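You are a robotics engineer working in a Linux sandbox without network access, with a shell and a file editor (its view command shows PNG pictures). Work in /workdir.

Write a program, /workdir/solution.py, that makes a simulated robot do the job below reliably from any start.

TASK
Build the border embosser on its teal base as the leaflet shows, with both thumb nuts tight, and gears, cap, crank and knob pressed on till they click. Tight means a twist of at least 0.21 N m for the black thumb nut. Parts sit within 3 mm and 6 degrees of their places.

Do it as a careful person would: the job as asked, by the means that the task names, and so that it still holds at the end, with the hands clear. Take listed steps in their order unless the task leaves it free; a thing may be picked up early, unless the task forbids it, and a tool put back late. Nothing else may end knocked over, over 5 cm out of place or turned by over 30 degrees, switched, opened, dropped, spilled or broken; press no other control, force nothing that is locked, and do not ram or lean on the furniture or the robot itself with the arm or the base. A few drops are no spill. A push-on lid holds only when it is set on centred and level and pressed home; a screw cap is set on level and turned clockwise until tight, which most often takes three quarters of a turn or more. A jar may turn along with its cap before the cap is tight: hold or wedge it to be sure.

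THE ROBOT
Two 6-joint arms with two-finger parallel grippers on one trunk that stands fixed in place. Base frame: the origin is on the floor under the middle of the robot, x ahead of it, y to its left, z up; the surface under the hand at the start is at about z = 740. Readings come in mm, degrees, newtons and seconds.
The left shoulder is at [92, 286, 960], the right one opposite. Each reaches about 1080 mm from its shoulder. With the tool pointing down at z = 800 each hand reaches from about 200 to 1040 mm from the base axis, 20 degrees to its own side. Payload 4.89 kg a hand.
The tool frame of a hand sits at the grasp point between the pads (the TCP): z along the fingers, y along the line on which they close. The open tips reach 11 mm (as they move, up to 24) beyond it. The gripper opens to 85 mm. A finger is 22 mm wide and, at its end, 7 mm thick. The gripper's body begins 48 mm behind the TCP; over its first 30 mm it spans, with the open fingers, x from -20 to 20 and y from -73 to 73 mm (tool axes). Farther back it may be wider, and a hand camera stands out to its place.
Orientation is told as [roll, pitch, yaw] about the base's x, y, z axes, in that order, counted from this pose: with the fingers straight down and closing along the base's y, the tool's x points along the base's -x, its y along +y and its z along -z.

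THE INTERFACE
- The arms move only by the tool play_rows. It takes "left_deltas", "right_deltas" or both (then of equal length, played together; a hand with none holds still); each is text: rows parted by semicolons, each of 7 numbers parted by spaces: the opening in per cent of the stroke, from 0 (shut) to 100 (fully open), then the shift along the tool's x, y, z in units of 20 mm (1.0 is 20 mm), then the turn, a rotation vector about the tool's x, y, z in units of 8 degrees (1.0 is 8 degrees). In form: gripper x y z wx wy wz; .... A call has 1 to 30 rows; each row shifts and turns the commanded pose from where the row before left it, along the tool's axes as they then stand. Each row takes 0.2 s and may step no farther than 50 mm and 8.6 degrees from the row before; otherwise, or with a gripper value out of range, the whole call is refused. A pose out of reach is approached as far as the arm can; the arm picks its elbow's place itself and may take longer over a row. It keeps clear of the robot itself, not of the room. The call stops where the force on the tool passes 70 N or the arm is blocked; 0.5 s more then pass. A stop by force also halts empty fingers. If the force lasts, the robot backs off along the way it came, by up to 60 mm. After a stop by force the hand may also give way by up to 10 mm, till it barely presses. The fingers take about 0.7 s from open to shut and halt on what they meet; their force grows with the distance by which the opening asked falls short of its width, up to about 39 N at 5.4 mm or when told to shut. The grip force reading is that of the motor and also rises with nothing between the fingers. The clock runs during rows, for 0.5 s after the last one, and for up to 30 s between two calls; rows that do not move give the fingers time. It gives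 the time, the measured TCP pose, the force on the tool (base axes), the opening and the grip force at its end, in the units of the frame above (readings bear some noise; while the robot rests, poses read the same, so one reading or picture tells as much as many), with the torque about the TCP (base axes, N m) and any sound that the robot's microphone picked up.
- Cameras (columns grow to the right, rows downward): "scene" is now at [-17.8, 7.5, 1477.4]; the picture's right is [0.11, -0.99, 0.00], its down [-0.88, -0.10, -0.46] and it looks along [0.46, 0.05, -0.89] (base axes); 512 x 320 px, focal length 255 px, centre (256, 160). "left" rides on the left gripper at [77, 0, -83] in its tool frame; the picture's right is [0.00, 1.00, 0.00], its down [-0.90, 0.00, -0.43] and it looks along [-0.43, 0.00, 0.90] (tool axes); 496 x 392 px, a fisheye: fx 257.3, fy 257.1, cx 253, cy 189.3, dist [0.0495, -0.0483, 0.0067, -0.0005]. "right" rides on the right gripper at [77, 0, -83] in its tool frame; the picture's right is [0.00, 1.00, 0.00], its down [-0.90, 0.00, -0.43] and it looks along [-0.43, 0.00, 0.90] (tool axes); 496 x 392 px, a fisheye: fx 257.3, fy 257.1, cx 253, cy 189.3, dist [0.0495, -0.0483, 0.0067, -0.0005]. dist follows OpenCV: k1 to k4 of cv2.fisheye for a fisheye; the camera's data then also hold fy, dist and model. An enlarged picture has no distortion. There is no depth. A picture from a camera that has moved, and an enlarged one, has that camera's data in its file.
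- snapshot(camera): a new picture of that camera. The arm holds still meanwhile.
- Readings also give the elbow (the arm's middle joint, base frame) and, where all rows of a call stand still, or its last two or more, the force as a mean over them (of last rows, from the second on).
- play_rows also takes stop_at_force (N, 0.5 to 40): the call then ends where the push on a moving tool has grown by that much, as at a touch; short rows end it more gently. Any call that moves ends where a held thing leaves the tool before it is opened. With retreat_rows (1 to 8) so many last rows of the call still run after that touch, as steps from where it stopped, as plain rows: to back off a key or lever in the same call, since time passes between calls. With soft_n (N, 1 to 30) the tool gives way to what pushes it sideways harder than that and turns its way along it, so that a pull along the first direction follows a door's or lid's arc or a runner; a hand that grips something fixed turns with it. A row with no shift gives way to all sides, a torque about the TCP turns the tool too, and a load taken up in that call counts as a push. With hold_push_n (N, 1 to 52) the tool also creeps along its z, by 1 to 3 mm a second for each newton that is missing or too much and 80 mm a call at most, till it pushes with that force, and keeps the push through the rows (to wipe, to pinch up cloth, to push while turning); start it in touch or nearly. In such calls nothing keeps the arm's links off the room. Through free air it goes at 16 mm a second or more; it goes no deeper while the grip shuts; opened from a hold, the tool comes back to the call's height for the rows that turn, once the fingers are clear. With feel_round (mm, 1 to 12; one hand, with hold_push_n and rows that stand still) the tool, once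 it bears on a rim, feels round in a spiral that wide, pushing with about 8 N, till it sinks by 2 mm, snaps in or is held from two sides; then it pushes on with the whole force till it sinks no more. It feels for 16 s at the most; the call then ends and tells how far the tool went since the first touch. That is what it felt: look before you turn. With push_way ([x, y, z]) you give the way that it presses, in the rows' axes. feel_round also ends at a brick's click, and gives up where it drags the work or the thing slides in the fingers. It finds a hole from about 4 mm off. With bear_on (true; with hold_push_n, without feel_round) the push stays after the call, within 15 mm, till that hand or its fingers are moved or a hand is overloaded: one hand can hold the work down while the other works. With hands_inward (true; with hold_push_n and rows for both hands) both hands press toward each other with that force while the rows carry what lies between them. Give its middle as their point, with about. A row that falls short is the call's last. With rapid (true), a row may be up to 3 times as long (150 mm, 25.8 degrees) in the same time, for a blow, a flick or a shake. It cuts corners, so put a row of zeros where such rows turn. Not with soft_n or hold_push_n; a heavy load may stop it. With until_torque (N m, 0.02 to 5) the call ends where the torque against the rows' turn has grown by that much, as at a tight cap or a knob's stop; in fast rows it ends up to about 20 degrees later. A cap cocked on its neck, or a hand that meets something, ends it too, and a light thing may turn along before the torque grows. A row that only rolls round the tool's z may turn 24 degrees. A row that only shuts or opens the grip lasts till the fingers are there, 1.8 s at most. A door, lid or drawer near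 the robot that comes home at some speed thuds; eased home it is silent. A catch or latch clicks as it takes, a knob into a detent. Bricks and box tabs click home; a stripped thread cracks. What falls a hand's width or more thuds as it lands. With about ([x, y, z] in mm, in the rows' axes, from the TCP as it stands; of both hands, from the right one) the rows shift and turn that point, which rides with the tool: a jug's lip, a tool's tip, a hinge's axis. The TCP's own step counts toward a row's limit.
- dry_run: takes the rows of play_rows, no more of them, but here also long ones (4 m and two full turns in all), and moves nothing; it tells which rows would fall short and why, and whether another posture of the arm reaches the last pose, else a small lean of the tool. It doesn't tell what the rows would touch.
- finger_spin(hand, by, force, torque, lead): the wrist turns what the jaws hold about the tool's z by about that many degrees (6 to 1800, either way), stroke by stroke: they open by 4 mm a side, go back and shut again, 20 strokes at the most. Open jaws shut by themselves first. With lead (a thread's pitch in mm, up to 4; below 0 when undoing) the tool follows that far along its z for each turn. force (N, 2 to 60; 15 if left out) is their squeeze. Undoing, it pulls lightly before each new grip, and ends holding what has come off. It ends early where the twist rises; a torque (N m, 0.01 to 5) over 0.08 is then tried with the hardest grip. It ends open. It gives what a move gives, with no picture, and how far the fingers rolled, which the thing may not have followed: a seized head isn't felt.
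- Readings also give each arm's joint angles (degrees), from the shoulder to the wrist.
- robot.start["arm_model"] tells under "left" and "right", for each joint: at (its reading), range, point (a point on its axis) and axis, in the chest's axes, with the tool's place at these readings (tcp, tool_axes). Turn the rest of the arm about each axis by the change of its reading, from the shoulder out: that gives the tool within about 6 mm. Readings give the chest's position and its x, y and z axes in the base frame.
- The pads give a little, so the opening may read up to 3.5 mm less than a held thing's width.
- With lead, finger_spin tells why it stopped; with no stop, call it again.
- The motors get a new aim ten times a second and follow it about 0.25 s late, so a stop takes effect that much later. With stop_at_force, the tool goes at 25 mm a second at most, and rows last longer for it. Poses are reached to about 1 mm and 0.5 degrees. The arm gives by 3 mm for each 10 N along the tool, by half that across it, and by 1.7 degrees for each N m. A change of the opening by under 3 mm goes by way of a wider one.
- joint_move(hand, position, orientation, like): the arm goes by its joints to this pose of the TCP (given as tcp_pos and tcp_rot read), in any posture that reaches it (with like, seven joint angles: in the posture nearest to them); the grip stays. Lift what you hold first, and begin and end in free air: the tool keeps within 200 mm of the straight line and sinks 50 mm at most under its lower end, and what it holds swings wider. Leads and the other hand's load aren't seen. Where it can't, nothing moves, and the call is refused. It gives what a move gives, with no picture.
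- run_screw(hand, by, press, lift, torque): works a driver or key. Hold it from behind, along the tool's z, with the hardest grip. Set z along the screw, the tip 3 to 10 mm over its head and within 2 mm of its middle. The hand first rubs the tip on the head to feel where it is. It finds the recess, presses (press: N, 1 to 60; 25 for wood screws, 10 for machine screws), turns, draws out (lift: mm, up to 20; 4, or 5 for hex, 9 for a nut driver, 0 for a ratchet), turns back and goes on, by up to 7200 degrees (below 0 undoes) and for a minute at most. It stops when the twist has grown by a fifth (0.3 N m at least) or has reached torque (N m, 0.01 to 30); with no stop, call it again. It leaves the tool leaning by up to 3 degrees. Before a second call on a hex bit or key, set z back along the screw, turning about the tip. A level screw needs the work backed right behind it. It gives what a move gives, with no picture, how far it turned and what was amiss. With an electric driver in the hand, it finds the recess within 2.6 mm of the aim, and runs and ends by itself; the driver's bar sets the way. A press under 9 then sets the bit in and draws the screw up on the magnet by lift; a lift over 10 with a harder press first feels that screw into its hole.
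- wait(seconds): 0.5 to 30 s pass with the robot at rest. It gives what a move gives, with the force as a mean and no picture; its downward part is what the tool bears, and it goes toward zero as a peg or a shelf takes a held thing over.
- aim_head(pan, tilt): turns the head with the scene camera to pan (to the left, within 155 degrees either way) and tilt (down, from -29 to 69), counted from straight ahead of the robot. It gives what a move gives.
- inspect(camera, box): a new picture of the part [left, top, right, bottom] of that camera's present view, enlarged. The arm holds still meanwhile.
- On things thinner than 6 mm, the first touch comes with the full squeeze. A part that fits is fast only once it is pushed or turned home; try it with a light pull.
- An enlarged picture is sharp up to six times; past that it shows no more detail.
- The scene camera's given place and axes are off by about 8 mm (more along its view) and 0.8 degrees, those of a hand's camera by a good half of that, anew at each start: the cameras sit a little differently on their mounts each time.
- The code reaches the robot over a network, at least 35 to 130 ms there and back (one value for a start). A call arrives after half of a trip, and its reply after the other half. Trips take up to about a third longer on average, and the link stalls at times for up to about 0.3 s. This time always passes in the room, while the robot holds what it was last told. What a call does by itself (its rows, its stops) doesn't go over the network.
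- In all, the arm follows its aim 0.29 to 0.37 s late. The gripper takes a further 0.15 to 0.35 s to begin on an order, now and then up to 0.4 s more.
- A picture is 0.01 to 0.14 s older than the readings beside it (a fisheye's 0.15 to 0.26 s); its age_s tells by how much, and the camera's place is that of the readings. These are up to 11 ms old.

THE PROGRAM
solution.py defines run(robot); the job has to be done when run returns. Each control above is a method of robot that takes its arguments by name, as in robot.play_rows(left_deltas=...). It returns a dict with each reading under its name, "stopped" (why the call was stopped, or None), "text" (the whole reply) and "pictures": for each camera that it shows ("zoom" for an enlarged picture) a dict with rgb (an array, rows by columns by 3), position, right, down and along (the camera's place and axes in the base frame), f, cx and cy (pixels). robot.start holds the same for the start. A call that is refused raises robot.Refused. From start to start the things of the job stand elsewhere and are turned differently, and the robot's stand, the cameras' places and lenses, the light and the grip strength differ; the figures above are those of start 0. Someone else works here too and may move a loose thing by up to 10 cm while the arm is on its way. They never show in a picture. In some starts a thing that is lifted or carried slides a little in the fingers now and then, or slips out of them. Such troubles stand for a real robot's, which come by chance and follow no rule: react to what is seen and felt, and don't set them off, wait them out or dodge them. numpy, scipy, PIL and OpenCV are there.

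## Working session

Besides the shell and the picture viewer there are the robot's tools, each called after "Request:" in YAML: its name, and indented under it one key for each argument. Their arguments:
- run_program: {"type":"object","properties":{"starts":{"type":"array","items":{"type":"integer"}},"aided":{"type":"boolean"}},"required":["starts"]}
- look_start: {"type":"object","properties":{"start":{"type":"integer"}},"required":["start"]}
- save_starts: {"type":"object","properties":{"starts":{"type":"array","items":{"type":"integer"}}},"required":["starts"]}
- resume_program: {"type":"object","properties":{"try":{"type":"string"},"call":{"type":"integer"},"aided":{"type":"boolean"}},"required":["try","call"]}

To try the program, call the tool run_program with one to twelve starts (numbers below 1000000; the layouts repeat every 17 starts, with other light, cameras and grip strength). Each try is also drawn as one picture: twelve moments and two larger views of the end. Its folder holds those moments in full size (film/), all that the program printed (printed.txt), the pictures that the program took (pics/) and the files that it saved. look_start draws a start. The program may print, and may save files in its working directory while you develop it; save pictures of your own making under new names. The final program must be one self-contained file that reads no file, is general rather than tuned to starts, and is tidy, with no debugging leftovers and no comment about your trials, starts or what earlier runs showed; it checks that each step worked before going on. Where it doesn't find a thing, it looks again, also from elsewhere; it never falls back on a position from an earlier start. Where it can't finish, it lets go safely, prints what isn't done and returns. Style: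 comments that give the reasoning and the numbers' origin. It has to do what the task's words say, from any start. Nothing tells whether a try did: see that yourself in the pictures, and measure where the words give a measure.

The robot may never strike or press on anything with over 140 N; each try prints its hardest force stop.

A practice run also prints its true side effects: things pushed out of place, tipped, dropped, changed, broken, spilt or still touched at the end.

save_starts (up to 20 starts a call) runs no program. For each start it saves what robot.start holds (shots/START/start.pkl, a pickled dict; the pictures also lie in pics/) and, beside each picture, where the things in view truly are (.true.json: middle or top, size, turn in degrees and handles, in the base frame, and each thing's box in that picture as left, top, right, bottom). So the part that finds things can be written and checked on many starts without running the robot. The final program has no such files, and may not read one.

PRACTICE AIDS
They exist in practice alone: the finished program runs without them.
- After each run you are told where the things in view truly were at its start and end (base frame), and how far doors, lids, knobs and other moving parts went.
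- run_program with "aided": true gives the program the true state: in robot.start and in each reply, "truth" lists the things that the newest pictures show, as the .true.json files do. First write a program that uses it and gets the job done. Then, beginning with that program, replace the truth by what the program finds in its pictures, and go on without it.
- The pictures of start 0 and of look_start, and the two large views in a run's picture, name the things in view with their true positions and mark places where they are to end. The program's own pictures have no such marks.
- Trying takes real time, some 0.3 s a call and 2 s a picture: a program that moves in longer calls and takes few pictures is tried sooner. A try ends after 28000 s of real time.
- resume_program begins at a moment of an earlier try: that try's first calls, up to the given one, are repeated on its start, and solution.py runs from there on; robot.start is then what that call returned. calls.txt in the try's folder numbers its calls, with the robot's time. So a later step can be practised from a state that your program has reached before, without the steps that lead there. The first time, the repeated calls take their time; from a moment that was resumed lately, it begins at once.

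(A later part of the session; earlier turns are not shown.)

```bash
cd /workdir; cat src/20_view.py src/30_fit.py
```

```text
# ---------------------------------------------------------------------------------------------
# Pictures
# ---------------------------------------------------------------------------------------------

def given_axes(picture):
    u, _, vt = np.linalg.svd(np.array([picture[k] for k in ("right", "down", "along")], float).T)
    return u @ vt


# The ranges of log(red / green), log(green / blue) and log(brightness) that each material shows
# in light and shade, once the wooden board is scaled to WOOD. Steel mirrors what is round it.
# "Lit" is for faces that look up: white is then brighter than steel or the table, and bronze
# and brass may mirror the lamp and turn as pale as the wood.
WOOD = np.array([196, 167, 125])
COLOURS = {"bronze": ((0.3, 0.33, 3.0), (0.6, 0.75, 5.2)),
           "lit bronze": ((0.14, 0.28, 3.0), (0.6, 0.75, 5.6)),
           "orange": ((0.42, 0.45, 3.3), (0.7, 0.95, 5.2)),
           "yellow": ((0.08, 0.5, 3.3), (0.25, 1.4, 5.4)),
           "brass": ((0.12, 0.5, 3.8), (0.36, 1.2, 5.4)),
           "lit brass": ((0.06, 0.28, 3.8), (0.36, 1.2, 5.6)),
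           "red": ((0.55, -0.05, 3.3), (1.4, 0.3, 5.2)),
           "black": ((-0.05, -0.05, 2.0), (0.1, 0.12, 4.45)),
           "white": ((0.0, 0.03, 4.6), (0.1, 0.18, 5.8)),
           "lit white": ((0.0, 0.03, 5.18), (0.1, 0.18, 5.8)),
           "steel": ((-0.08, -0.03, 3.8), (0.2, 0.36, 5.8)),
           "teal": ((-0.7, 0.05, 3.5), (-0.25, 0.17, 5.3)),
           "wood": ((0.11, 0.2, 4.3), (0.2, 0.36, 5.5))}


def within(points, area, margin=0):
    x, y = points[..., 0], points[..., 1]
    return ((x > area[0] + margin) & (x < area[1] - margin)
            & (y > area[2] + margin) & (y < area[3] - margin))


def ground(points):
    """The height of the table, the board or the base under each point."""
    return np.where(within(points, BASE), BASE_TOP, np.where(within(points, BOARD), BOARD_TOP, 0))


class View:
    """A picture without distortion, with its camera's pose."""

    def __init__(self, picture, pose, gain=1.0, blockers=()):
        self.rgb = np.ascontiguousarray(picture["rgb"])
        self.pose, self.f, self.gain = pose, picture["f"], gain
        self.centre = np.array([picture["cx"], picture["cy"]], float)
        self.size = np.array(self.rgb.shape[1::-1])
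        self.blockers = list(blockers)
        self.tone = cv2.GaussianBlur((self.rgb * gain).astype(np.float32), (0, 0), 0.7)
        self.evidence = {}

    @property
    def eye(self):
        return self.pose.t

    def project(self, points):
        q = self.pose.local(points)
        return q[..., :2] / np.maximum(q[..., 2:], 1e-3) * self.f + self.centre

    def rays(self, pixels):
        flat = (np.asarray(pixels, float) - self.centre) / self.f
        return np.concatenate([flat, np.ones_like(flat[..., :1])], -1) @ self.pose.R.T

    def on_level(self, pixels, z):
        rays = self.rays(pixels)
        return self.eye + rays * (z - self.eye[2]) / np.minimum(rays[..., 2:], -1e-6)

    def inside(self, pixels, margin=2):
        return ((pixels >= margin) & (pixels <= self.size - 1 - margin)).all(-1)

    def pixel_size(self, point):
        return self.pose.local(point)[2] / self.f

    def sample(self, image, pixels):
        pixels = pixels.astype(np.float32)
        return cv2.remap(image, pixels[..., 0], pixels[..., 1], cv2.INTER_LINEAR)

    def grid(self, step=1):
        return np.stack(np.meshgrid(*(np.arange(0, n, step) for n in self.size)), -1)

    @cached_property
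    def hues(self):
        """Each second pixel's colour, in the terms of COLOURS."""
        r, g, b = np.moveaxis(np.log(self.tone[::2, ::2] + 10), -1, 0)
        # An overexposed channel is taken to be at least as bright as it would be on white.
        g = np.where(self.rgb[::2, ::2, 1] > 250, np.maximum(g, b + 0.08), g)
        r = np.where(self.rgb[::2, ::2, 0] > 250, np.maximum(r, g + 0.04), r)
        glaring = self.rgb[::2, ::2].min(-1) > 250
        return np.stack([r - g, g - b, (r + g + b) / 3 + 0.25 * glaring], -1)

    def fits(self, lo, hi, softness=(0.04, 0.05, 0.12)):
        """How well each second pixel fits a range of colours, from 0 to 1."""
        return np.exp(-0.5 * (((self.hues - np.clip(self.hues, lo, hi)) / softness) ** 2).sum(-1))

    @cached_property
    def over_table(self):
        """Which of every second pixel show the table or what is on it, not the leaflet."""
        spots = self.on_level(self.grid(2), 0)
        return within(spots, TABLE, 2) & ~LEAFLET.hides(
            self.eye, spots.reshape(-1, 3), -4).reshape(spots.shape[:2])

    @cached_property
    def bare(self):
        """How well each second pixel fits what would be seen there without the loose parts."""
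        on_base, on_board = (self.on_level(self.grid(2), z) for z in (BASE_TOP, BOARD_TOP))
        bare = [self.fits(*COLOURS["teal"]) * within(on_base, BASE, -12),
                self.fits(*COLOURS["wood"]) * within(on_board, BOARD, -8), ~self.over_table]
        table = self.over_table & ~within(on_board, BOARD, 1)
        if table.sum() > 300:
            # The table has whatever colour most of it shows here, or is darker in the shade.
            usual = np.median(self.hues[table], 0)
            bare.append(table * self.fits(usual - (0.015, 0.02, 1.2), usual + (0.015, 0.02, 0.2),
                                          (0.02, 0.02, 0.12)))
        return np.maximum.reduce(bare)

    @cached_property
    def board_rim(self):
        """The pixels of the board's edge and of the shadow beside it, which any long shape fits."""
        rim = np.zeros(self.size[::-1], np.uint8)
        for grow, z, value in ((7, 0, 1), (-1.2, BOARD_TOP, 0)):
            outline = outline_samples(rectangle(*(BOARD + grow * np.array([-1, 1, -1, 1])), z), 5)[0]
            outline = outline[self.pose.local(outline)[:, 2] > 20]
            if len(outline):
                cv2.fillPoly(rim, [np.rint(self.project(outline)).astype(np.int32)], value)
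        return rim > 0

    def speaks_for(self, colour):
        """Each second pixel's evidence, from -1 to 1, that a part of this material is there."""
        if colour not in self.evidence:
            fits = self.fits(*COLOURS[colour])
            self.evidence[colour] = (fits * (2 - self.bare) - 1.05).astype(np.float32)
        return self.evidence[colour]

    @cached_property
    def creases(self):
        """Where the picture has an edge, and the direction of its normal (0 to 180)."""
        slopes = np.stack([cv2.Sobel(self.tone, -1, *way) for way in ((1, 0), (0, 1))], -1)
        slopes *= 220 / (self.tone[..., None] + 30)
        strongest = (slopes ** 2).sum(-1).argmax(-1)[..., None, None]
        dx, dy = np.moveaxis(np.take_along_axis(slopes, strongest, 2)[:, :, 0], -1, 0)
        # On this scale grain, the wood's figure and soft shadows stay under 35.
        thin = cv2.Canny(dx.astype(np.int16), dy.astype(np.int16), 35, 65, L2gradient=True) > 0
        return thin, (np.degrees(np.arctan2(dy, dx)) % 180).astype(np.uint8)

    @cached_property
    def edge_distance(self):
        """For eight directions, how far the nearest edge that runs that way is (quarter px)."""
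        thin, angle = self.creases
        masks = [~(thin & (abs(wrap(angle - 22.5 * k, 180)) < 24)) for k in range(8)]
        return np.array([np.minimum(4 * cv2.distanceTransform(m.astype(np.uint8), cv2.DIST_L2, 3),
                                    255) for m in masks]).astype(np.uint8)

    def normals(self, points, tangents):
        along = unit(self.project(points + 0.01 * tangents) - self.project(points))
        return np.stack([along[:, 1], -along[:, 0]], 1)

    def find_edges(self, points, tangents, reach):
        """Looks across each expected edge, reach pixels to either side, for the real one.
        Gives where it is, its normal and its contrast (0 where there is none)."""
        pixels, normals = self.project(points), self.normals(points, tangents)
        steps = np.arange(-np.ceil(reach) - 1.5, np.ceil(reach) + 1.6, 0.5)
        tones = self.sample(self.tone, pixels[:, None] + normals[:, None] * steps[:, None])
        change, steps = tones[:, 2:] - tones[:, :-2], steps[1:-1]
        slope = np.linalg.norm(change, axis=2)
        before, here, after = slope[:, :-2], slope[:, 1:-1], slope[:, 2:]
        # Contrast counts in per cent of the tone, so that black parts have their due weight.
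        contrast = 100 * np.linalg.norm(change[:, 1:-1] / (tones[:, 2:-2] + 30), axis=2)
        peaks = np.where((here >= before) & (here > after), contrast, 0)
        best = (peaks / (peaks + 6) * np.exp(-0.5 * (steps[1:-1] / reach) ** 2)).argmax(1)
        a, b, c, contrast = (m[np.arange(len(best)), best] for m in (before, here, after, peaks))
        offset = steps[best + 1] + 0.25 * np.clip((a - c) / np.minimum(a - 2 * b + c, -1e-6), -1, 1)
        return (pixels + normals * offset[:, None], normals,
                contrast * self.inside(pixels, reach + 3))


def find_base(view, around, span, cell, yaws):
    """Where the teal base and the bridge in front of it lie on the wooden board: the best match
    of their plan with the picture laid flat. Gives the kit's pose and the match (0 to 1)."""
    steps = np.arange(-span, span + 1, cell)
    flat = around + steps[:, None, None] * X + steps[None, :, None] * Y
    rgb = view.sample(view.rgb, view.project(flat)).astype(np.float32) + 1
    # Green against red is +0.35 on the teal, -0.15 on wood, about 0 on the table and on paper.
    teal = np.clip(np.log(rgb[..., 1] / rgb[..., 0]), -0.15, 0.3)
    steps = np.arange(-165, 166, cell)
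    cells = steps[:, None, None] * X + steps[None, :, None] * Y
    best = (-1, None)
    for yaw in yaws:
        x, y, _ = np.moveaxis(cells @ turn(yaw * Z) + 45 * -X, -1, 0)
        plan = ((x > BASE[0]) & (x < BASE[1]) & (abs(y) < BASE[3])
                | (abs(x - BRIDGE_START_X) < 19) & (abs(y) < 86))
        near = (x > -165) & (x < 68) & (abs(y) < 115)
        pattern = np.where(near, plan - plan[near].mean(), 0).astype(np.float32)
        match = cv2.filter2D(teal, -1, pattern, borderType=cv2.BORDER_CONSTANT)
        match /= 0.45 * pattern[plan].sum()
        at = np.unravel_index(match.argmax(), match.shape)
        if match[at] > best[0]:
            R = turn(yaw * Z)
            best = (match[at], Pose(R, flat[at] + R @ (45 * X) - BASE_TOP * Z))
    return best[1], best[0]


# ---------------------------------------------------------------------------------------------
# Finding parts: shapes are laid over the pictures, and moved till edges and colours agree
# ---------------------------------------------------------------------------------------------

class Part(Body):
    def __init__(self, kind, pose):
        super().__init__(kind.shape, pose)
        self.kind = kind
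        self.score = self.edge_score = self.sharp = self.coloured = self.distinct = 0.0

    @property
    def lowest(self):
        return self.pose(self.shape.hull)[:, 2].min()

    def overlaps(self, other, depth=3):
        if np.linalg.norm(self.centre - other.centre) > self.shape.reach + other.shape.reach:
            return False
        return any(a.shape.distance(a.pose.local(b.pose(b.shape.core))).min() < 1 - depth / 2
                   for a, b in ((self, other), (other, self)))


class Silhouette(Body):
    """Hides all that falls on it in a picture, in front or behind, for that is explained."""

    def hides(self, eye, points, shrink=None):
        return super().hides(eye, 2 * points - eye, -0.8)


def in_the_way(view, body, others):
    """Those of the others, and of the fingers, that could hide some of the body."""
    way = body.centre - view.eye
    near = []
    for other in others:
        share = np.clip((other.centre - view.eye) @ way / (way @ way), 0, 1.2)
        off = np.linalg.norm(view.eye + share * way - other.centre)
        if other is not body and off < other.shape.reach + body.shape.reach:
            near.append(other)
    return near + view.blockers


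def unhidden(view, points, blockers, shrink=0.4):
    seen = view.inside(view.project(points))
    for blocker in blockers:
        seen &= ~blocker.hides(view.eye, points, shrink)
    return seen


def seen_edges(view, body, blockers=None):
    points, tangents = body.shape.edges(body.pose.local(view.eye))
    points, tangents = body.pose(points), tangents @ body.pose.R.T
    if blockers is None:
        return points, tangents
    seen = unhidden(view, points, blockers)
    return points[seen], tangents[seen]


def seen_faces(view, body, blockers=None):
    """Points spread evenly over the body's picture, their materials, and the area of each."""
    cell = body.shape.cell
    corners = view.project(body.pose(body.shape.hull))
    step = cell / view.pixel_size(body.centre)
    lo, hi = np.maximum(corners.min(0), -view.size), np.minimum(corners.max(0), 2 * view.size)
    pixels = np.stack(np.meshgrid(*map(np.arange, lo + step / 2, hi, (step, step))), -1)
    rays = view.rays(pixels.reshape(-1, 2))
    depths = body.shape.hits(body.pose.local(view.eye), body.pose.local(view.eye + rays), 0.6)
    hit = np.isfinite(depths.min(1))
    points = view.eye + rays[hit] * depths[hit].min(1, keepdims=True)
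    colours = np.array(body.shape.colours)[depths[hit].argmin(1)]
    own = body.kind.colour
    # Close to the camera, the hand keeps the light off.
    if f"lit {own}" in COLOURS and np.linalg.norm(body.centre - view.eye) > 175:
        up = body.shape.distance(body.pose.local(points + 2 * Z)) > 1
        colours = np.where(up & (colours == own), f"lit {own}", colours)
    if blockers is not None:
        seen = unhidden(view, points, blockers)
        points, colours = points[seen], colours[seen]
    return points, colours, cell ** 2


# A millimetre of edge that is found counts as much as this many square millimetres of colour.
AREA_PER_EDGE = 6.0
# An edge of the shape that is not in the picture counts against it by this share.
MISSING_EDGE = 0.35


def edge_lengths(view, body, points, tangents):
    return body.shape.step * np.linalg.norm(np.cross(tangents, unit(points - view.eye)), axis=1)


def looked_up(image, pixels, shifts, layers=0):
    """The image's values at the pixels, for each shift."""
    height, width = image.shape[-2:]
    at, by = (np.rint(p).astype(np.intp) @ (1, width) for p in (pixels, shifts))
    return image.take(at + layers * height * width + by[:, None], mode="clip")


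def edge_support(view, points, tangents, shifts, tolerance):
    """For each shift and point, from 0 to 1: is there an edge that runs the same way?"""
    normals = view.normals(points, tangents)
    layers = np.rint(np.degrees(np.arctan2(normals[:, 1], normals[:, 0])) / 22.5).astype(int) % 8
    far = looked_up(view.edge_distance, view.project(points), shifts, layers)
    return cv2.LUT(far, np.exp(-0.5 * (np.arange(256, dtype=np.float32) / (4 * tolerance)) ** 2))


def agreement(view, body, shifts, tolerance, blockers=None):
    """How well the body agrees with the picture when moved across it by each shift (px)."""
< truncated lines 309-312 >
...pport(view, points, tangents, shifts,
                               float(max(tolerance / view.pixel_size(body.centre), 1.5)))
        total += (support - MISSING_EDGE) @ edge_lengths(view, body, points, tangents).astype(np.float32)
    points, colours, area = seen_faces(view, body, blockers)
    for colour in set(colours):
        evidence = looked_up(view.speaks_for(colour), view.project(points[colours == colour]) / 2, shifts / 2)
        total += evidence.sum(1) * area / AREA_PER_EDGE
    return total


def square_of_shifts(reach, step):
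    steps = np.arange(-(reach // step), reach // step + 1) * step
    return np.stack(np.meshgrid(steps, steps), -1).reshape(-1, 2)


def judge(part, views, others):
    """Sets the part's score, the share of its edges that are found (sharp), and the shares of
    its faces that have its colour (coloured) and differ from what is behind (distinct)."""
    scores, found, length, faces = [], 0, 1e-6, []
    for view in views:
        blockers = in_the_way(view, part, others)
        points, tangents = seen_edges(view, part, blockers)
        if len(points) < 8:
            continue
        size = view.pixel_size(part.centre)
        edges, normals, contrast = view.find_edges(points, tangents, max(1.5, 0.8 / size))
        miss = ((edges - view.project(points)) * normals).sum(1) / max(1.0, 0.45 / size)
        support = np.exp(-0.5 * miss ** 2) * np.clip((contrast - 1.5) / 5, 0, 1)
        lengths = edge_lengths(view, part, points, tangents)
        x, y = np.rint(view.project(points)).astype(int).T
        lengths[view.board_rim[y, x] & (abs(tangents[:, :2]).max(1) > 0.96)] *= 0.15
        score = (support - MISSING_EDGE) @ lengths
        found, length = found + support @ lengths, length + lengths.sum()
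        points, colours, area = seen_faces(view, part, blockers)
        for colour in set(colours):
            x, y = (view.project(points[colours == colour]) / 2).astype(int).T
            evidence = view.speaks_for(colour)[y, x].astype(float)
            score += evidence.sum() * area / AREA_PER_EDGE
            faces.append(evidence)
        scores.append(score)
    part.score = sum(scores) / max(len(scores), 1)
    part.edge_score = (found - MISSING_EDGE * length) / max(len(scores), 1)
    faces = np.concatenate(faces + [[-1]])
    part.sharp, part.coloured, part.distinct = found / length, (faces > -0.5).mean(), (faces > 0.4).mean()
    return part


def pose_step(sightings, about, stiffness, pull=np.zeros(6)):
    """The small motion that brings model edges onto the edges found; the stiffness holds each
    of its shifts and turns near pull."""
    rows, misses, scales = [], [], []
    for view, reach, points, found, normals, contrast in sightings:
        use = contrast > 3
        points, found, normals = points[use], found[use], normals[use]
        q = view.pose.local(points)
        slope = np.column_stack([normals, -(normals * q[:, :2]).sum(1) / q[:, 2]])
        slope = (slope * view.f / q[:, 2:]) @ view.pose.R.T
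        rows.append(np.hstack([slope, np.radians(np.cross(points - about, slope))]))
        misses.append(((found - view.project(points)) * normals).sum(1))
        scales.append(max(0.5, reach / 3) * np.sqrt(1 + 8 / contrast[use]))
    rows, misses, scales = map(np.concatenate, (rows, misses, scales))
    step = np.zeros(6)
    for leniency in (4, 2, 2, 2):
        # Neighbouring points err alike, hence the small weight; far-off ones count less still.
        weights = 0.25 / scales ** 2 / (1 + ((misses - rows @ step) / (leniency * scales)) ** 2) ** 2
        step = np.linalg.solve(rows.T * weights @ rows + stiffness,
                               rows.T @ (weights * misses) + stiffness @ pull)
    return Pose().turned(step[3:], about).shifted(step[:3])


def springs(shifts, turns, R=np.eye(3)):
    """The stiffness that goes with these spreads along and about the axes R."""
    frame = np.kron(np.eye(2), R)
    return frame @ np.diag(1 / np.r_[shifts, turns] ** 2.0) @ frame.T


RESTING = springs((5, 5, 0.1), (0.3, 0.3, 15))
FREE = springs((5, 5, 4), (12, 12, 15))


def fit(part, views, others, stiffness, reaches=(2.5, 1.8, 1.2, 0.8, 0.6), prior=None, pivot=None):
    """The part moved till its edges lie on those of the pictures. The stiffness holds it near
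    the prior pose; it acts on the pivot, a point of the part."""
    part, prior = Part(part.kind, part.pose), prior or part.pose
    pivot = part.shape.centre if pivot is None else pivot
    blockers = [in_the_way(view, part, others) for view in views]
    for reach in reaches:
        sightings = []
        for view, near in zip(views, blockers):
            points, tangents = seen_edges(view, part, near)
            pixels = max(1.5, reach / view.pixel_size(part.centre))
            if len(points) >= 8:
                sightings.append((view, pixels, points, *view.find_edges(points, tangents, pixels)))
        if sightings:
            about = part.pose(pivot)
            pull = np.r_[prior(pivot) - about, turn_vector(prior.R @ part.pose.R.T)]
            part.pose = pose_step(sightings, about, stiffness, pull) @ part.pose
    return judge(part, views, others)


def best_of(parts):
    return max(parts, key=lambda part: part.score)


def share_in_sight(view, part, others):
    points, _ = seen_edges(view, part)
    return unhidden(view, points, in_the_way(view, part, others)).mean()


def resting(kind, R, place, level):
    """The part turned by R, with its middle over place and its lowest point on the level."""
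    t = place - R @ kind.shape.centre
    return Part(kind, Pose(R, (t[0], t[1], level - (kind.shape.hull @ R[2]).min())))


def levels_near(part, others):
    """The heights of what may bear the part: the table, the board, the base or the bridge."""
    around = part.centre + 1.3 * (part.pose(part.shape.hull) - part.centre)
    return sorted(set(ground(around))) + [
        other.pose.t[2] + other.shape.height for other in others if other.shape is BRIDGE.shape
        and (abs(other.pose.local(part.centre)) < other.shape.half[0])[:2].all()]


def on_sight_line(view, pixel, kind, R, level):
    height = resting(kind, R, np.zeros(3), level).centre[2]
    return resting(kind, R, view.on_level(pixel, height), level)


def misfit(part, others):
    """By how much the part would float or sink into what is round it."""
    gap = clearance(part.pose(part.shape.skin)[None], 0, others)[0]
    return max(abs(gap) - 1, 0)


def fit_loose(part, views, others):
    """Fits a part that lies about. The pictures tell a small part's tilt only to a few degrees,
    so a plain rest on the level is preferred wherever it fits nearly as well."""
    part = fit(part, views, others[1:], FREE)
    options = [part]
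    for rest in part.kind.rests:
        R = part.pose.R
        if part.kind.period:
            down = min((rest[2], rest[2] * (-1, -1, 1))[:360 // part.kind.period],
                       key=lambda way: -way @ R[2])
        else:
            down = np.r_[unit(R[2, :2] + 1e-6) * np.hypot(*rest[2, :2]), rest[2, 2]]
        off = angle_between(down, R[2])
        if off < 14:
            R = turn(off * unit(np.cross(R @ down, Z))) @ R
            level = min(levels_near(part, others), key=lambda z: abs(z - part.lowest))
            options.append(fit(resting(part.kind, R, part.centre, level), views, others[1:],
                               RESTING, (1.2, 0.8, 0.6)))
            options[-1].score += 0.07 * abs(options[-1].score)
    for option in options:
        option.score -= 6 * misfit(option, others)
    return best_of(options)


def search(kind, view, pixels, views, others):
    """The best ways in which a part of this kind can lie with its middle on one of the pixels."""
    middle, guesses = pixels.mean(0), []
    level = ground(view.on_level(middle, BOARD_TOP))
    for other in others:
        if other.shape is BRIDGE.shape:
            top = other.pose.t[2] + other.shape.height
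            if other.hides(view.eye, view.on_level(middle, top - 3)[None])[0]:
                level = top
    for R in kind.orientations:
        totals = agreement(view, on_sight_line(view, middle, kind, R, level), pixels - middle, 1.3)
        guesses.append((totals.max(), pixels[totals.argmax()], R))
    # The three best guesses, and the best at each tilt, as one picture tells tilts badly apart.
    guesses.sort(key=lambda guess: -guess[0])
    found, tilts = [], set()
    for k, (total, pixel, R) in enumerate(guesses):
        tilt = round(R[2, 2], 2), round(R[2, 1], 2)
        if (k < 3 or tilt not in tilts) and total > max(8, 0.6 * guesses[0][0]):
            for level in levels_near(on_sight_line(view, pixel, kind, R, level), others):
                found.append(fit_loose(on_sight_line(view, pixel, kind, R, level), views, others))
        tilts.add(tilt)
    return found


def blobs(view, known):
    """The patches of the picture that neither the bare table nor the known bodies explain."""
    pixels = view.grid(2)
    far = (view.eye + 2000 * view.rays(pixels)).reshape(-1, 3)
    edges = cv2.dilate(view.creases[0].astype(np.uint8), np.ones((2, 2)))[::2, ::2]
    rim, (lines, covered) = view.board_rim[::2, ::2], np.zeros((2, *edges.shape), np.uint8)
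    for body in FIXTURES[2:-1] + known:
        corners = view.project(body.pose(body.shape.hull)) / 2
        outline = cv2.convexHull(corners.clip(-999, 999).astype(np.int32))
        cv2.polylines(lines, [outline], True, 1, 5)
        # A part may have fallen on the base or the bridge, and no part looks like their teal.
        if body not in LEVELS and body.shape is not BRIDGE.shape:
            cv2.fillConvexPoly(lines, outline, 1)
            if isinstance(body, Part):
                cv2.fillConvexPoly(covered, outline, 1)
                cv2.polylines(covered, [outline], True, 1, 3)
    coloured = np.maximum.reduce([view.speaks_for(c) for c in ("bronze", "yellow", "red", "black", "white")])
    coloured = cv2.morphologyEx((coloured > 0.5).astype(np.uint8), cv2.MORPH_OPEN, np.ones((4, 4)))
    mask = (edges & ~lines & ~rim | coloured & ~covered) & view.over_table
    mask[view.blockers[0].hides(view.eye, far, -2).reshape(mask.shape)] = 0
    size = 2 * view.pixel_size(view.on_level(view.centre, 0))
    disc = cv2.getStructuringElement(cv2.MORPH_ELLIPSE, (int(8 / size) | 1,) * 2)
    # The board's rim may be what closes a part's outline.
    closed = cv2.morphologyEx(mask, cv2.MORPH_CLOSE, disc) > 0
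    solid = ndimage.binary_fill_holes(closed | rim) & (closed | ~rim)
    solid = cv2.morphologyEx(solid.astype(np.uint8), cv2.MORPH_OPEN, disc)
    labels, count = ndimage.label(cv2.dilate(solid, disc))
    # The smallest part, the cap, covers 190 square mm.
    return [labels == k for k in range(1, count + 1) if solid[labels == k].sum() * size ** 2 > 70]


def candidates(kinds, view, views, known):
    """All that the view's unexplained patches could be."""
    found = []
    for patch in blobs(view, known):
        pixels = view.grid(2)[patch]
        spot = view.on_level(pixels.mean(0), BOARD_TOP)
        seeing = [v for v in views if v.inside(v.project(spot), -20)]
        size = 2 * view.pixel_size(spot)
        pixels = pixels[(pixels // 2 % round(1.6 / size + 0.01) == 0).all(1)] if size < 1.2 else pixels
        for kind in kinds:
            colour = f"lit {kind.colour}" if kind.colour in ("bronze", "brass") else kind.colour
            plain = kind.colour in ("steel", "white", "bronze", "brass")
            fitting = (view.speaks_for(colour)[patch] > (-0.3 if plain else 0.3)).sum() * size ** 2
            # A part shows at least about a third of its area in its own colour.
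            if fitting > max(250 if colour == "steel" else 60, 0.25 * kind.shape.reach ** 2):
                found += search(kind, view, pixels, seeing, FIXTURES + known)
    return found


def convincing(part, sharp=0.45):
    """Shadows have edges too, and steel's colour: with few edges, a part has to stand out."""
    return (part.sharp > sharp and part.sharp + part.distinct > 0.76 and part.score > 25
            and part.coloured > (0.3 if part.sharp > 0.8 else 0.6))


def find_parts(kinds, leading, views, known, guesses=()):
    """Looks for these kinds in the leading views, and checks them against all views. The best
    candidates that leave each other room win. Steel and white are much like the table, so they
    are looked for where nothing else was; a second round finds what stood next to something."""
    chosen, found = [], list(guesses)
    for pale in (False, True) * 2:
        sort = [kind for kind in kinds if (kind.colour in ("steel", "white")) == pale]
        found += [p for view in leading for p in candidates(sort, view, views, known + chosen)]
        for part in sorted((p for p in found if p.kind in sort), key=lambda p: -p.score * p.sharp):
            if convincing(part) and not any(part.overlaps(p) for p in known + chosen):
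                others = FIXTURES[1:] + [Silhouette(p.shape, p.pose) for p in known + chosen]
                if (max(share_in_sight(v, part, others) for v in views) > 0.6
                        and convincing(judge(part, views, others))):
                    chosen.append(part)
    return chosen


def find_in_hand(view, tool, tip, load, others, pushed):
    """The part in the hand. The pads hold it across, so it can only slide down between them and
    swivel about the line on which they close. The camera lies in that same plane and tells
    depth badly, so the plainest account is preferred. Only a part that was pushed can rise."""
    def guess(slide, swivel):
        pose = (tool @ load.pose).shifted(-slide * Z)
        top = np.clip(tool.local(pose(load.shape.hull))[:, 2].min(), tip - 37, tip)
        pads = tool((top + tip) / 2 * Z)
        part = Part(load.kind, pose.turned(swivel * tool.R[:, 1], pads))
        part.pivot = part.pose.local(pads)
        part.score = agreement(view, part, np.zeros((1, 2)), 1.0, view.blockers)[0] * (top < tip - 1)
        return part

    options = []
    slides, swivels = np.arange(-14 if pushed else 2, 36, 2), np.r_[-75:-30:7, -30:31:3, 37:76:7]
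    for ways, across, down, swivel, worth in (
            ([(0, 0)], 0.3, 0.3, 0.4, 1),
            (itertools.product(slides, [0]), 0.2, 2, 0.4, 0.94),
            (itertools.product([0], swivels), 0.2, 0.2, 4, 0.92),
            (itertools.product(slides, swivels), 0.3, 3, 5, 0.84)):
        stiffness = springs((across, 0.8, down), (1, swivel, 1), tool.R)
        for part in sorted(itertools.starmap(guess, ways), key=lambda part: -part.score)[:4]:
            part = fit(part, [view], others, stiffness, (1.8, 1.2, 0.8, 0.6), pivot=part.pivot)
            # Metal mirrors the fingers and the base here, so edges count more than colour.
            part.score = worth * (0.75 * part.edge_score + 0.25 * part.score)
            options.append(part)
    return best_of(options)
```

```bash
cd /workdir; cat src/40_arm.py src/50_moves.py
```

```text
# ---------------------------------------------------------------------------------------------
# The arms
# ---------------------------------------------------------------------------------------------

DOWN = np.diag([-1.0, 1.0, -1.0])  # the tool's axes at roll, pitch and yaw 0
STROKE = 85.0
CAMERA = Pose(turn(-25.56 * Y) @ turn(90 * Z), (77, 0, -83))  # as given, in the tool's frame
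PLATE = Shape([box(-135, 145, -550, 550, -215, -178)], step=300)  # bears the arms; from the chest


def tool_axes(yaw, pitch=0.0, roll=0.0):
    return Rotation.from_euler("xyz", [roll, pitch, yaw], degrees=True).as_matrix() @ DOWN


def tool_yaw(tool):
    return Rotation.from_matrix(tool.R @ DOWN).as_euler("xyz", degrees=True)[2]


def tip_depth(width):
    """How far the tips reach beyond the TCP: they swing on 57 mm links, 11 mm when open."""
    return 24.2 - 57.15 + np.sqrt(57.15 ** 2 - (width / 2 - 6) ** 2)


def finger_bodies(tool, width):
    """The fingers, as far as they can block the hand camera's view."""
    tip, solids = tip_depth(width), []
    for side in (1, -1):
        for x, inner, outer, z0, z1 in ((11.5, -0.2, 7.5, -38, 0.3), (9, 0, 14, -38, -6),
                                        (20, -1, 34, -75, -37)):
            y0, y1 = sorted(side * (width / 2 + y) for y in (inner, outer))
            solids.append(box(-x, x, y0, y1, tip + z0, tip + z1, outline=False))
    return [Body(Shape(solids), tool)]


def hand_balls(width, fine):
    """Balls (x, y, z, radius) in the tool's frame that cover the gripper at this opening."""
    tip, half = tip_depth(width), width / 2
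    balls = [(0, 0, z, 39) for z in (-125, -150, -175)]
    balls += [(-42, 0, -94, 22), (-42, 0, -110, 22), (81, 0, -99, 23), (52, 0, -113, 10)]
    balls += [(0, y, z, 24) for y, z in ((0, -70), (20, -85), (-20, -85))]
    elbow = np.array([66 + 0.11 * width, -68 - 0.0025 * width ** 2])
    for side in (1, -1):
        knuckle = np.array([half + 16, tip - 52])
        for share in (0, 0.33, 0.66, 1):
            y, z = knuckle + share * (elbow - (10, 0) - knuckle)
            balls += [(x, side * y, z, 13) for x in (-8, 8)]
        balls += [(x, side * (half + 6), tip - 46, 8) for x in (-9, 9)]
        if not fine:
            # On the way the fingers may shut, so the room between them counts as well.
            balls += [(x, side * (half + 6), tip - z, 9) for x in (-4, 4) for z in (6, 18, 30)]
            balls += [(0, side * y, tip_depth(2 * y) - 10, 12) for y in np.arange(7, half, 14)]
            continue
        for y in (1.5, 5.5):
            rim = [(x, 1.5) for x in (-7, -3.5, 0, 3.5, 7)] + [(x, 2.6) for x in (-8.9, 8.9)]
            rim += [(x, z) for x in (-9.5, 9.5) for z in (5, 9, 13, 18, 23, 29, 35)]
            balls += [(x, side * (half + y), tip - z, 1.5) for x, z in rim]
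        balls += [(x, side * (half + 3.5), tip - z, 3.5) for x in (-4, 4) for z in (6, 12, 19, 26, 33)]
        balls += [(x, side * (half + 10), tip - z, 3.7) for x in (-4.5, 0, 4.5)
                  for z in (10, 15, 21, 27, 34)]
    return np.array(balls, float)


def clearance(points, radii, bodies, enough=30.0):
    """For each row of balls, the least gap to any of the bodies, counted up to enough."""
    rows, flat = len(points), points.reshape(-1, 3)
    radii = np.broadcast_to(radii, points.shape[:2]).ravel()
    gaps = np.full(len(flat), enough)
    low, high = flat.min(0), flat.max(0)
    for body in bodies:
        corners = body.pose(body.shape.hull)
        lo, hi = corners.min(0) - enough, corners.max(0) + enough
        if (lo > high + radii.max()).any() or (hi < low - radii.max()).any():
            continue
        near = np.flatnonzero((np.maximum(lo - flat, flat - hi).max(1) < radii))
        if len(near):
            gap = body.shape.distance(body.pose.local(flat[near])) - radii[near]
            gaps[near] = np.minimum(gaps[near], gap)
    return gaps.reshape(rows, -1).min(1)


def stacked(poses):
    return np.array([p.R for p in poses]), np.array([p.t for p in poses])


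def placed(poses, points):
    R, t = stacked(poses)
    return np.einsum("nij,mj->nmi", R, points) + t[:, None]


def blend(a, b, step, angle, long_way=False):
    """Poses from a (left out) to b. Roll, pitch and yaw change evenly, so that the tool never
    tilts farther than at either end."""
    start, end = (Rotation.from_matrix(p.R @ DOWN).as_euler("xyz", degrees=True) for p in (a, b))
    change = wrap(end - start)
    if long_way:
        change[2] -= 360 * np.sign(change[2])
    n = max(1, int(np.ceil(max(np.linalg.norm(b.t - a.t) / step, abs(change).sum() / angle))))
    shares = np.arange(1, n + 1)[:, None] / n
    turns = Rotation.from_euler("xyz", start + shares * change, degrees=True).as_matrix() @ DOWN
    return [Pose(R, t) for R, t in zip(turns, a.t + shares * (b.t - a.t))]


class Arm:
    # Links, from the robot's arm model: upper arm, forearm, the wrist's offset to the side,
    # its second link, and from there to the TCP.
    UPPER, FORE, SIDE, WRIST, TOOL = 425.0, 392.2, 134.0, 100.0, 242.0

    def __init__(self, robot, side):
        self.robot, self.side, self.sign = robot, side, 1 if side == "left" else -1
        self.reply = robot.start
        self.chest = np.array(robot.start["chest position"])
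        self.root = self.chest + robot.start["arm_model"][side]["point"][0]
        self.other = None
        self.aim = None  # the commanded place of the TCP, if it is known
        self.opening = STROKE
        self.load = None  # the part in the hand, in the tool's frame
        self.grasp = None  # how it was meant to be held
        self.misses = []  # the tool's poses that it has failed to reach, or to grip in
        self.clicked = False
        self.kit = Pose()  # the kit's frame in this arm's readings
        self.lean = np.eye(3)  # the readings' error in orientation
        self.mount = np.zeros(6)  # the error of the camera's mount: shift and turn
        self.bias = np.zeros(3)  # the TCP as it reads, less where the camera's data put it
        self.gain = np.ones(3)  # takes out the camera's colour cast

    def reading(self, name):
        return np.array(self.reply[f"{self.side}_{name}"], float)

    @property
    def raw_pose(self):
        roll, pitch, yaw = self.reading("tcp_rot")
        return Pose(tool_axes(yaw, pitch, roll), self.reading("tcp_pos"))

    @property
    def pose(self):
        raw = self.raw_pose
        return self.kit.inverse() @ Pose(self.lean @ raw.R, raw.t)

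    @property
    def aimed_at(self):
        """Where the next rows count from. The hand stops at random some 0.5 mm from its aim, so
        the aim is kept track of, and drawn only part of the way to where the hand is."""
        at = self.pose.t
        if self.aim is None or np.linalg.norm(self.aim - at) > 3:
            return at
        return at + 0.7 * (self.aim - at)

    @property
    def home(self):
        """Where it waits while the other arm works: high above its own side. The forearm
        stands 130 mm farther out than the hand, and has to keep off the wall."""
        x, y, z = self.kit.local(self.root + (390, self.sign * 20, 200))
        return Pose(self.kit.R.T @ DOWN, (x, max(y, TABLE[2] + 180), z))

    @property
    def width(self):
        return float(self.reading("width"))

    @property
    def force(self):
        return self.reading("contact_force") @ self.kit.R

    def posture(self, poses):
        """For each tool pose: whether the arm takes it well within its joints' ranges, the
        wrist's roll, and balls that cover the links."""
        R, t = stacked(poses)
        root, z = self.kit.local(self.root), R[:, :, 2]
        wrist = t - self.TOOL * z - root
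        far = np.maximum(np.hypot(wrist[:, 0], wrist[:, 1]), self.SIDE + 1)
        swing = np.arctan2(wrist[:, 1], wrist[:, 0]) + self.sign * np.arcsin(self.SIDE / far)
        out = np.stack([np.cos(swing), np.sin(swing), 0 * swing], 1)
        across = np.cross(Z, out)
        link = np.cross(z, across)
        bend = np.linalg.norm(link, axis=1)
        link = unit(link)
        end = wrist - self.WRIST * link
        r, h = (end * out).sum(1), end[:, 2]
        cosine = (r * r + h * h - self.UPPER ** 2 - self.FORE ** 2) / (2 * self.UPPER * self.FORE)
        fold = np.arccos(np.clip(cosine, -1, 1))
        lift = np.arctan2(r, h) - np.arctan2(self.FORE * np.sin(fold),
                                             self.UPPER + self.FORE * cosine)
        pitch = np.degrees(lift + fold + np.arctan2(link[:, 2], (link * out).sum(1)))
        roll = np.degrees(np.arctan2((R[:, :, 0] * np.cross(z, link)).sum(1),
                                     -(R[:, :, 0] * link).sum(1)))
        # The ranges of the arm model, less a margin; near bend 0 the wrist would whirl round.
        fine = ((np.degrees(fold) > 15) & (np.degrees(fold) < 157) & (np.degrees(lift) > -85)
                & (pitch > -55) & (pitch < 260) & (abs(roll) < 168) & (bend > 0.4) & (r > 60))
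        elbow = self.UPPER * (np.sin(lift)[:, None] * out + np.cos(lift)[:, None] * Z)
        inward = -self.sign * across
        first = end - (self.SIDE - 7) * inward
        balls = [(0 * out, 70), (70 * inward, 65), (elbow + 20 * inward, 60)]
        balls += [(s * elbow + 138 * inward, 60 + 6 * abs(2 * s - 1)) for s in np.linspace(0, 1, 7)]
        balls += [(elbow + 7 * inward + s * (first - elbow - 7 * inward), 48)
                  for s in np.linspace(0, 1, 8)]
        balls += [(first + 60 * inward, 46), (end, 46), (end - 20 * link, 44),
                  (wrist - 50 * link, 44), (wrist, 46), (wrist - 20 * z, 44), (wrist + 40 * z, 41)]
        return (fine, roll, np.stack([b[0] for b in balls], 1) + root,
                np.array([b[1] for b in balls], float))

    def balls(self, poses, width, fine=False):
        """Whether each pose is in reach, the wrist's roll, and balls for the links and hand."""
        ok, roll, links, radii = self.posture(poses)
        hand = hand_balls(width, fine)
        return (ok, roll, np.concatenate([links, placed(poses, hand[:, :3])], 1),
                np.concatenate([radii, hand[:, 3]]))

    def reachable(self, poses):
        """Whether each pose is in reach, and clear of the robot itself and of the walls. The robot
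        keeps its open hand 20 mm off its own body; the balls are true to about 5 mm."""
        ok, roll, points, radii = self.balls(poses, STROKE)
        _, _, others, other_radii = self.other.balls([self.other.home], STROKE)
        pillar = self.kit.local(self.chest + [(-70, 0, z) for z in range(-180, 600, 60)])
        others = np.concatenate([others[0], pillar])
        other_radii = np.concatenate([other_radii, np.full(len(pillar), 75)])
        squares = (points ** 2).sum(2)[..., None] - 2 * points @ others.T + (others ** 2).sum(1)
        ok &= (np.sqrt(np.maximum(squares, 0)) - radii[:, None] - other_radii).min((1, 2)) > 15
        # The first ten balls are the shoulder and the upper arm; the wrist begins at the 20th.
        own = np.linalg.norm(points[:, 20:, None] - points[:, None, :10], axis=3)
        ok &= (own - radii[20:, None] - radii[:10]).min((1, 2)) > 18
        plate = Body(PLATE, self.kit.inverse() @ Pose(t=self.chest))
        ok &= clearance(points[:, 10:], radii[10:], [plate]) > 25
        # The table stands in a corner, with walls along its right and its far edge.
        x, y, z = np.moveaxis(points, -1, 0)
        room = np.min([y - TABLE[2], TABLE[1] - x, np.maximum(SHELF_X - x, SHELF_Z - z)], 0)
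        return ok & ((room - radii).min(1) > 15), roll

    def listen(self, reply):
        """A part snaps as it goes home, and pops as it comes off. Any reply may tell of it."""
        for line in reply["text"].splitlines():
            if line.startswith("heard"):
                self.clicked = "pop" not in line and (self.clicked or "snap" in line or "click" in line)
                note("    ", line, "pictures" in reply and "zoom" in reply["pictures"])
        return reply

    def call(self, control, **arguments):
        try:
            reply = getattr(self.robot, control)(**arguments)
        except self.robot.Refused as refusal:
            raise Trouble(f"{control} was refused: {refusal}") from None
        self.reply = self.other.reply = self.listen(reply)
        self.aim = None
        return reply

    def play(self, path, opening=None, rest=0, **options):
        """Plays the poses as rows, then rest rows that stand still. Gives why it stopped."""
        if opening is not None:
            self.opening = opening
        grip = 100 * np.clip(self.opening / STROKE, 0, 1)
        rows, at = [], Pose(self.pose.R, self.aimed_at)
        for pose in path:
            step = at.inverse() @ pose
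            rows.append([grip, *step.t / 20, *turn_vector(step.R) / 8])
            at = pose
        rows += [[grip, 0, 0, 0, 0, 0, 0]] * rest
        aim = at.t if path else self.aim
        for first in range(0, len(rows), 30):
            text = "; ".join(" ".join(f"{v:.5f}" for v in row) for row in rows[first:first + 30])
            stopped = self.call("play_rows", **{f"{self.side}_deltas": text}, **options)["stopped"]
            if stopped:
                return stopped
        if not options.keys() & {"hold_push_n", "soft_n"}:
            self.aim = aim
        return None

    def line(self, goal, opening=None, rest=0, step=45, **options):
        return self.play(blend(self.pose, goal, step, 8.4), opening, rest, **options)

    def push(self, force, path=(), **options):
        """Presses straight down with this force, while the hand stands or follows the path."""
        return self.play(path, rest=0 if path else 3, hold_push_n=force,
                         push_way=[float(v) for v in -self.pose.R[2]], **options)

    def settle(self, goal, within, axes=(1, 1, 1)):
        """Makes up for the error with which the hand has stopped, along these axes."""
        for _ in range(3):
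            if np.linalg.norm((self.pose.t - goal.t) * axes) > within:
                self.aim = None
                self.line(goal, rest=1)

    def set_fingers(self, opening):
        self.play([], opening, rest=1)
        self.play([], rest=1)

    def camera_pose(self, picture, raw):
        """Where the hand camera truly was, in the kit's frame."""
        tool = self.lean @ raw.R
        axes = tool @ turn(self.mount[3:]) @ raw.R.T @ given_axes(picture)
        tcp = picture["position"] - raw.R @ CAMERA.t + self.bias
        return self.kit.inverse() @ Pose(axes, tcp + tool @ (CAMERA.t + self.mount[:3]))

    def aimed(self, target, R, distance, off_axis=(0, 0)):
        """The tool's pose from which the camera sees target at these angles right and down."""
        way = CAMERA.R @ unit([*np.tan(np.radians(off_axis)), 1])
        return Pose(R, target - R @ (CAMERA.t + self.mount[:3] + distance * way))

    def look(self, target, size):
        """An enlarged picture, about size mm wide at the target."""
        lens = self.robot.start["pictures"][self.side]
        x, y, z = (self.pose @ CAMERA.shifted(self.mount[:3])).local(target)
        off = np.arctan2(np.hypot(x, y), z)
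        middle = (lens["cx"], lens["cy"]) + lens["f"] * off * unit([x, y])
        limit = np.array(lens["rgb"].shape[1::-1])
        half = np.clip(lens["f"] * np.arctan(size / 2 / np.linalg.norm([x, y, z])), 30, 150)
        middle = np.clip(middle, 40, limit - 40)
        lo, hi = np.maximum(middle - half, 0), np.minimum(middle + half, limit)
        reply = self.robot.inspect(camera=self.side, box=[*map(float, lo), *map(float, hi)])
        picture, raw = self.listen(reply)["pictures"]["zoom"], self.raw_pose
        view = View(picture, self.camera_pose(picture, raw), self.gain,
                    finger_bodies(self.pose, self.width))
        view.picture, view.raw, view.side, view.width = picture, raw, self.side, self.width
        return view


# ---------------------------------------------------------------------------------------------
# Getting about
# ---------------------------------------------------------------------------------------------

def gaps_along(arm, poses, width, bodies, load=None, fine=False, enough=30.0):
    """The least gap at each pose between the bodies and the arm with its load."""
    _, _, points, radii = arm.balls(poses, width, fine)
    if load:
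        # Leave room below the load, in case it slides down in the fingers.
        skin = placed(poses, load.pose(load.shape.skin))
        points = np.concatenate([points, skin, skin - 10 * Z], 1)
        radii = np.concatenate([radii, np.zeros(2 * skin.shape[1])])
    return clearance(points, radii, bodies, enough)


def routes(arm, goal):
    """Places to go by: none, else over the top, else the open room above the arm's own side."""
    def raised(pose, z):
        return pose.shifted(max(z - pose.t[2], 0) * Z)

    def upright(pose, z):
        return Pose(tool_axes(tool_yaw(pose)), raised(pose, z).t)

    start = arm.pose
    yield []
    for z in (100, 130, 165, 210, 270, 350):
        yield [raised(start, z), raised(goal, z)]
    for x, y, z in ((-70, 90, 270), (-60, 250, 300), (-150, 0, 300), (30, 330, 380)):
        hub = Pose(DOWN, (x, arm.sign * y, z))
        yield [hub]
        yield [raised(start, z), hub, raised(goal, z)]
        yield [raised(start, z - 80), upright(start, z), hub, upright(goal, z), raised(goal, z - 80)]


def random_routes(arm, goal, leg):
    """Grows two trees of clear legs from both ends by random steps, and yields where they might
    be joined."""
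    random = np.random.default_rng(len(arm.misses))
    trees = [[arm.pose]], [[goal]]
    for k in range(500):
        aim = Pose(tool_axes(random.uniform(-180, 180), *random.uniform(-25, 25, 2)),
                   random.uniform((-220, -350, 100), (100, 350, 400)))
        way = min(trees[k % 2], key=lambda way: remoteness(way[-1], aim))
        way = way + blend(way[-1], aim, random.uniform(30, 120), 40)[:1]
        if leg(*way[-2:]) is not None:
            trees[k % 2].append(way)
            rest = min(trees[1 - k % 2], key=lambda other: remoteness(other[-1], way[-1]))
            if leg(way[-1], rest[-1]) is not None:
                yield (rest + way[::-1] if k % 2 else way + rest[::-1])[1:-1]


def remoteness(a, b):
    """A turn by one degree counts as about one millimetre."""
    return np.linalg.norm(a.t - b.t) + 40 * np.linalg.norm(a.R - b.R)


def find_path(arm, goal, width, bodies, thorough=False):
    """A clear way, or None. Near its ends it may be as tight as they are."""
    ends = arm.pose, goal
    gaps = gaps_along(arm, ends, width, bodies, arm.load)

    def leg(a, b):
        if remoteness(a, b) < 1e-3:
            return []
        for long_way in (False, True):
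            dense = blend(a, b, 15, 8.4, long_way)
            ok, roll = arm.reachable([a] + dense)
            # A hand that stands somewhere awkward has to get out of there.
            if remoteness(a, ends[0]) < 1e-3:
                ok[:np.argmax(ok)] = ok.any()
            if not ok.all() or abs(np.diff(roll)).max() > 60:
                continue
            away = np.linalg.norm(stacked(dense)[1][:, None] - stacked(ends)[1], axis=2)
            needed = np.minimum((gaps - 1 + 0.05 * away).min(1), 18)
            if (gaps_along(arm, dense, width, bodies, arm.load) >= needed).all():
                return blend(a, b, 45, 8.4, long_way)
        return None

    for route in itertools.chain(routes(arm, goal), random_routes(arm, goal, leg) if thorough else []):
        stops, path = [ends[0], *route, goal], []
        for poses in map(leg, stops, stops[1:]):
            if poses is None:
                break
            path += poses
        else:
            return path
    return None


def travel(arm, goal, bodies, opening=None, rest=3):
    """Goes there by a clear way. Three rows of rest let the arm stand still for a picture."""
    start, path = arm.pose, find_path(arm, goal, max(arm.width, opening or 0), bodies, True)
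    stopped = "it has no clear way" if path is None else arm.play(path, opening, rest)
    if stopped or np.linalg.norm(arm.pose.t - goal.t) > 10:
        if path and stopped and ("blocked" in stopped or "force" in stopped):
            # It has met something unknown; the way it came is the only one known to be free.
            reached = np.argmin([remoteness(pose, arm.pose) for pose in path])
            for pose in [start, *path[:reached]][::-1][:3]:
                arm.line(pose)
        if not (stopped and "left the tool" in stopped):
            arm.misses.append(goal)
        raise Trouble(f"the {arm.side} hand did not get there: {stopped or 'it fell short'}")


def park(arm, bodies):
    if np.linalg.norm(arm.pose.t - arm.home.t) > 20:
        travel(arm, arm.home, bodies, rest=0)


def head_view(robot, picture, frame=None):
    pose = Pose(given_axes(picture), picture["position"])
    return View(picture, frame.inverse() @ pose if frame else pose)


def locate_kit(robot, arms):
    """Finds the kit roughly with the head camera; looks round if it is not in sight."""
    picture = robot.start["pictures"]["scene"]
    for pan, tilt in ((0, 55), (25, 50), (-25, 50), (0, 40), (None, None)):
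        # The table's top is at about z = 740, and the arms reach from 200 to 1040 mm ahead.
        kit, match = find_base(head_view(robot, picture), np.array([600, 0, 740 + BASE_TOP]),
                               560, 5, range(-180, 180, 4))
        if match > 0.45:
            for arm in arms:
                arm.kit = kit
            return
        if pan is None:
            raise Trouble("the teal base is not in sight")
        arms[0].call("aim_head", pan=pan, tilt=tilt)
        picture = robot.snapshot(camera="scene")["pictures"]["scene"]


# Before the parts are found, keep above the tallest one, a roller that stands on the board.
UNKNOWN_PARTS = Body(Shape([box(*TABLE, 0, 124)], step=100))


def match_marks(view):
    """Moves the view's camera till the base's marks fit. Gives their edges, if most are found."""
    points, tangents = BASE_MARKS
    hidden = view.blockers[0].hides(view.eye, points)
    shifts = square_of_shifts(50, 2)
    shift = shifts[edge_support(view, points[~hidden], tangents[~hidden], shifts, 4.0).sum(1).argmax()]
    view.pose = view.pose.shifted(view.pose.R[:, :2] @ -shift * view.pixel_size(BASE_TOP * Z))
    for reach in (10, 7, 5, 3, 2):
        found, normals, contrast = view.find_edges(points, tangents, reach)
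        contrast[hidden] = 0
        step = pose_step([(view, reach, points, found, normals, contrast)], BASE_TOP * Z,
                         springs([20] * 3, [5] * 3))
        view.pose = step.inverse() @ view.pose
    miss = abs(((view.project(points) - found) * normals).sum(1))
    use = (miss < 1) & (contrast > 4)
    return (points[use], found[use], normals[use]) if use.mean() > 0.6 else None


def solve_calibration(arm, shots):
    """Sets the arm's kit frame and errors to what fits all shots. Gives the typical miss (px)."""
    arm.bias = np.mean([v.raw.t + v.raw.R @ CAMERA.t - v.picture["position"] for v, _ in shots], 0)
    # The unknowns and their spreads: the kit's place and yaw, the readings' lean, the mount.
    prior = np.r_[arm.kit.t, arm.kit.yaw, np.zeros(9)]
    spread = np.array([20, 20, 10, 3, 0.15, 0.15, 0.15, 5, 5, 6, 0.5, 0.5, 0.5])

    def errors(x):
        arm.kit, arm.lean, arm.mount = Pose(turn(x[3] * Z), x[:3]), turn(x[4:7]), x[7:]
        rows = [(x - prior) / spread]
        for view, (points, found, normals) in shots:
            view.pose = arm.camera_pose(view.picture, view.raw)
            # The points of one view share its pose's noise, so each counts for little.
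            rows.append(0.5 * ((view.project(points) - found) * normals).sum(1))
        return np.concatenate(rows)

    fit = least_squares(errors, prior, loss="soft_l1", f_scale=0.5, x_scale=spread)
    return np.median(abs(errors(fit.x)[len(prior):])) / 0.5


def colour_gain(views):
    """The factors that give the board round the base the colour WOOD."""
    wood = []
    for view in views:
        spots = view.on_level(view.grid(4), BOARD_TOP)
        wood.append(view.rgb[::4, ::4][within(spots, BOARD, 8) & ~within(spots, (-170, 75, -115, 115))])
    return WOOD / np.median(np.concatenate(wood), 0)


def calibrate(arm):
    """Finds the kit's frame and the errors of the arm's camera from views of the base's top.
    The views differ in turn, tilt, distance and place in the picture, for each of these tells
    one pair of errors apart. Where one is out of reach, the tool leans farther forward."""
    bodies = FIXTURES + [UNKNOWN_PARTS]
    middle, inward, shots = np.array([-6, 0, BASE_TOP]), -arm.sign, []
    for yaw, pitch, distance, off_axis in (
            (0, 15, 380, (0, -10)), (0, 0, 400, (30 * inward, -10)), (0, -25, 285, (0, -8)),
            (0, 0, 400, (-30 * inward, -10)), (85 * inward, 0, 245, (0, -10)),
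            (150 * inward, 10, 300, (0, -8)), (-80 * inward, 0, 300, (0, -15))):
        for forward, share in ((0, 1), (10, 0.9), (20, 0.9), (30, 0.9), (40, 0.9)):
            goal = arm.aimed(middle, turn(-forward * Y) @ tool_axes(yaw, pitch),
                             max(share * distance, 245), off_axis)
            if find_path(arm, goal, STROKE, bodies) is not None:
                break
        else:
            continue
        travel(arm, goal, bodies, opening=STROKE)
        view = arm.look(middle, 215 if shots else 330)
        if not shots:
            shift, match = find_base(view, middle, 200, 2, range(-6, 7, 2))
            if match < 0.4:
                continue
            view.pose = shift.inverse() @ view.pose
        edges = match_marks(view)
        if edges:
            shots.append((view, edges))
            miss = solve_calibration(arm, shots)
    # A good calibration fits to 0.2 px.
    turns = [wrap(view.raw.yaw - shots[0][0].raw.yaw) for view, _ in shots]
    if len(shots) < 4 or miss > 0.5 or np.ptp(turns) < 70:
        raise Trouble(f"the {arm.side} camera could not be calibrated on the base")
    arm.gain = colour_gain([view for view, _ in shots])
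    note("calibrated", arm.side, len(shots), miss, arm.kit.t, turn_vector(arm.lean), arm.mount)


def go_and_look(arm, target, size, distance, yaw, bodies, asides):
    """A picture of the target with the hand turned to about this yaw, from one of these angles
    aside (0 is from straight above). Gives None if the arm has no such view."""
    for forward, by, farther, aside in itertools.product(
            (0, 20, -20), (0, 60, -60, 120, -120), (1, 1.3), asides):
        R = turn(forward * Y) @ tool_axes(yaw + by, 10)
        goal = arm.aimed(target, R, distance * farther, (aside, 0 if aside else -15))
        eye, top = goal(CAMERA.t), (target + 8 * Z)[None]
        if (arm.reachable([goal])[0][0] and gaps_along(arm, [goal], STROKE, bodies)[0] > 15
                and all(remoteness(goal, miss) > 40 for miss in arm.misses)
                and not any(b.hides(eye, top)[0] and b.shape.distance(b.pose.local(top))[0] > 10
                            for b in bodies)
                and find_path(arm, goal, STROKE, bodies) is not None):
            travel(arm, goal, bodies, opening=STROKE)
            return arm.look(target, size)
    return None


def view_pair(arm, target, size, distance, yaw, bodies):
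    """Pictures from above and from aside, which together tell heights and tilts."""
    views = [go_and_look(arm, target, size, distance, yaw, bodies, asides)
             for asides in ((0,), (28 * arm.sign, -28 * arm.sign))]
    return [view for view in views if view]
```

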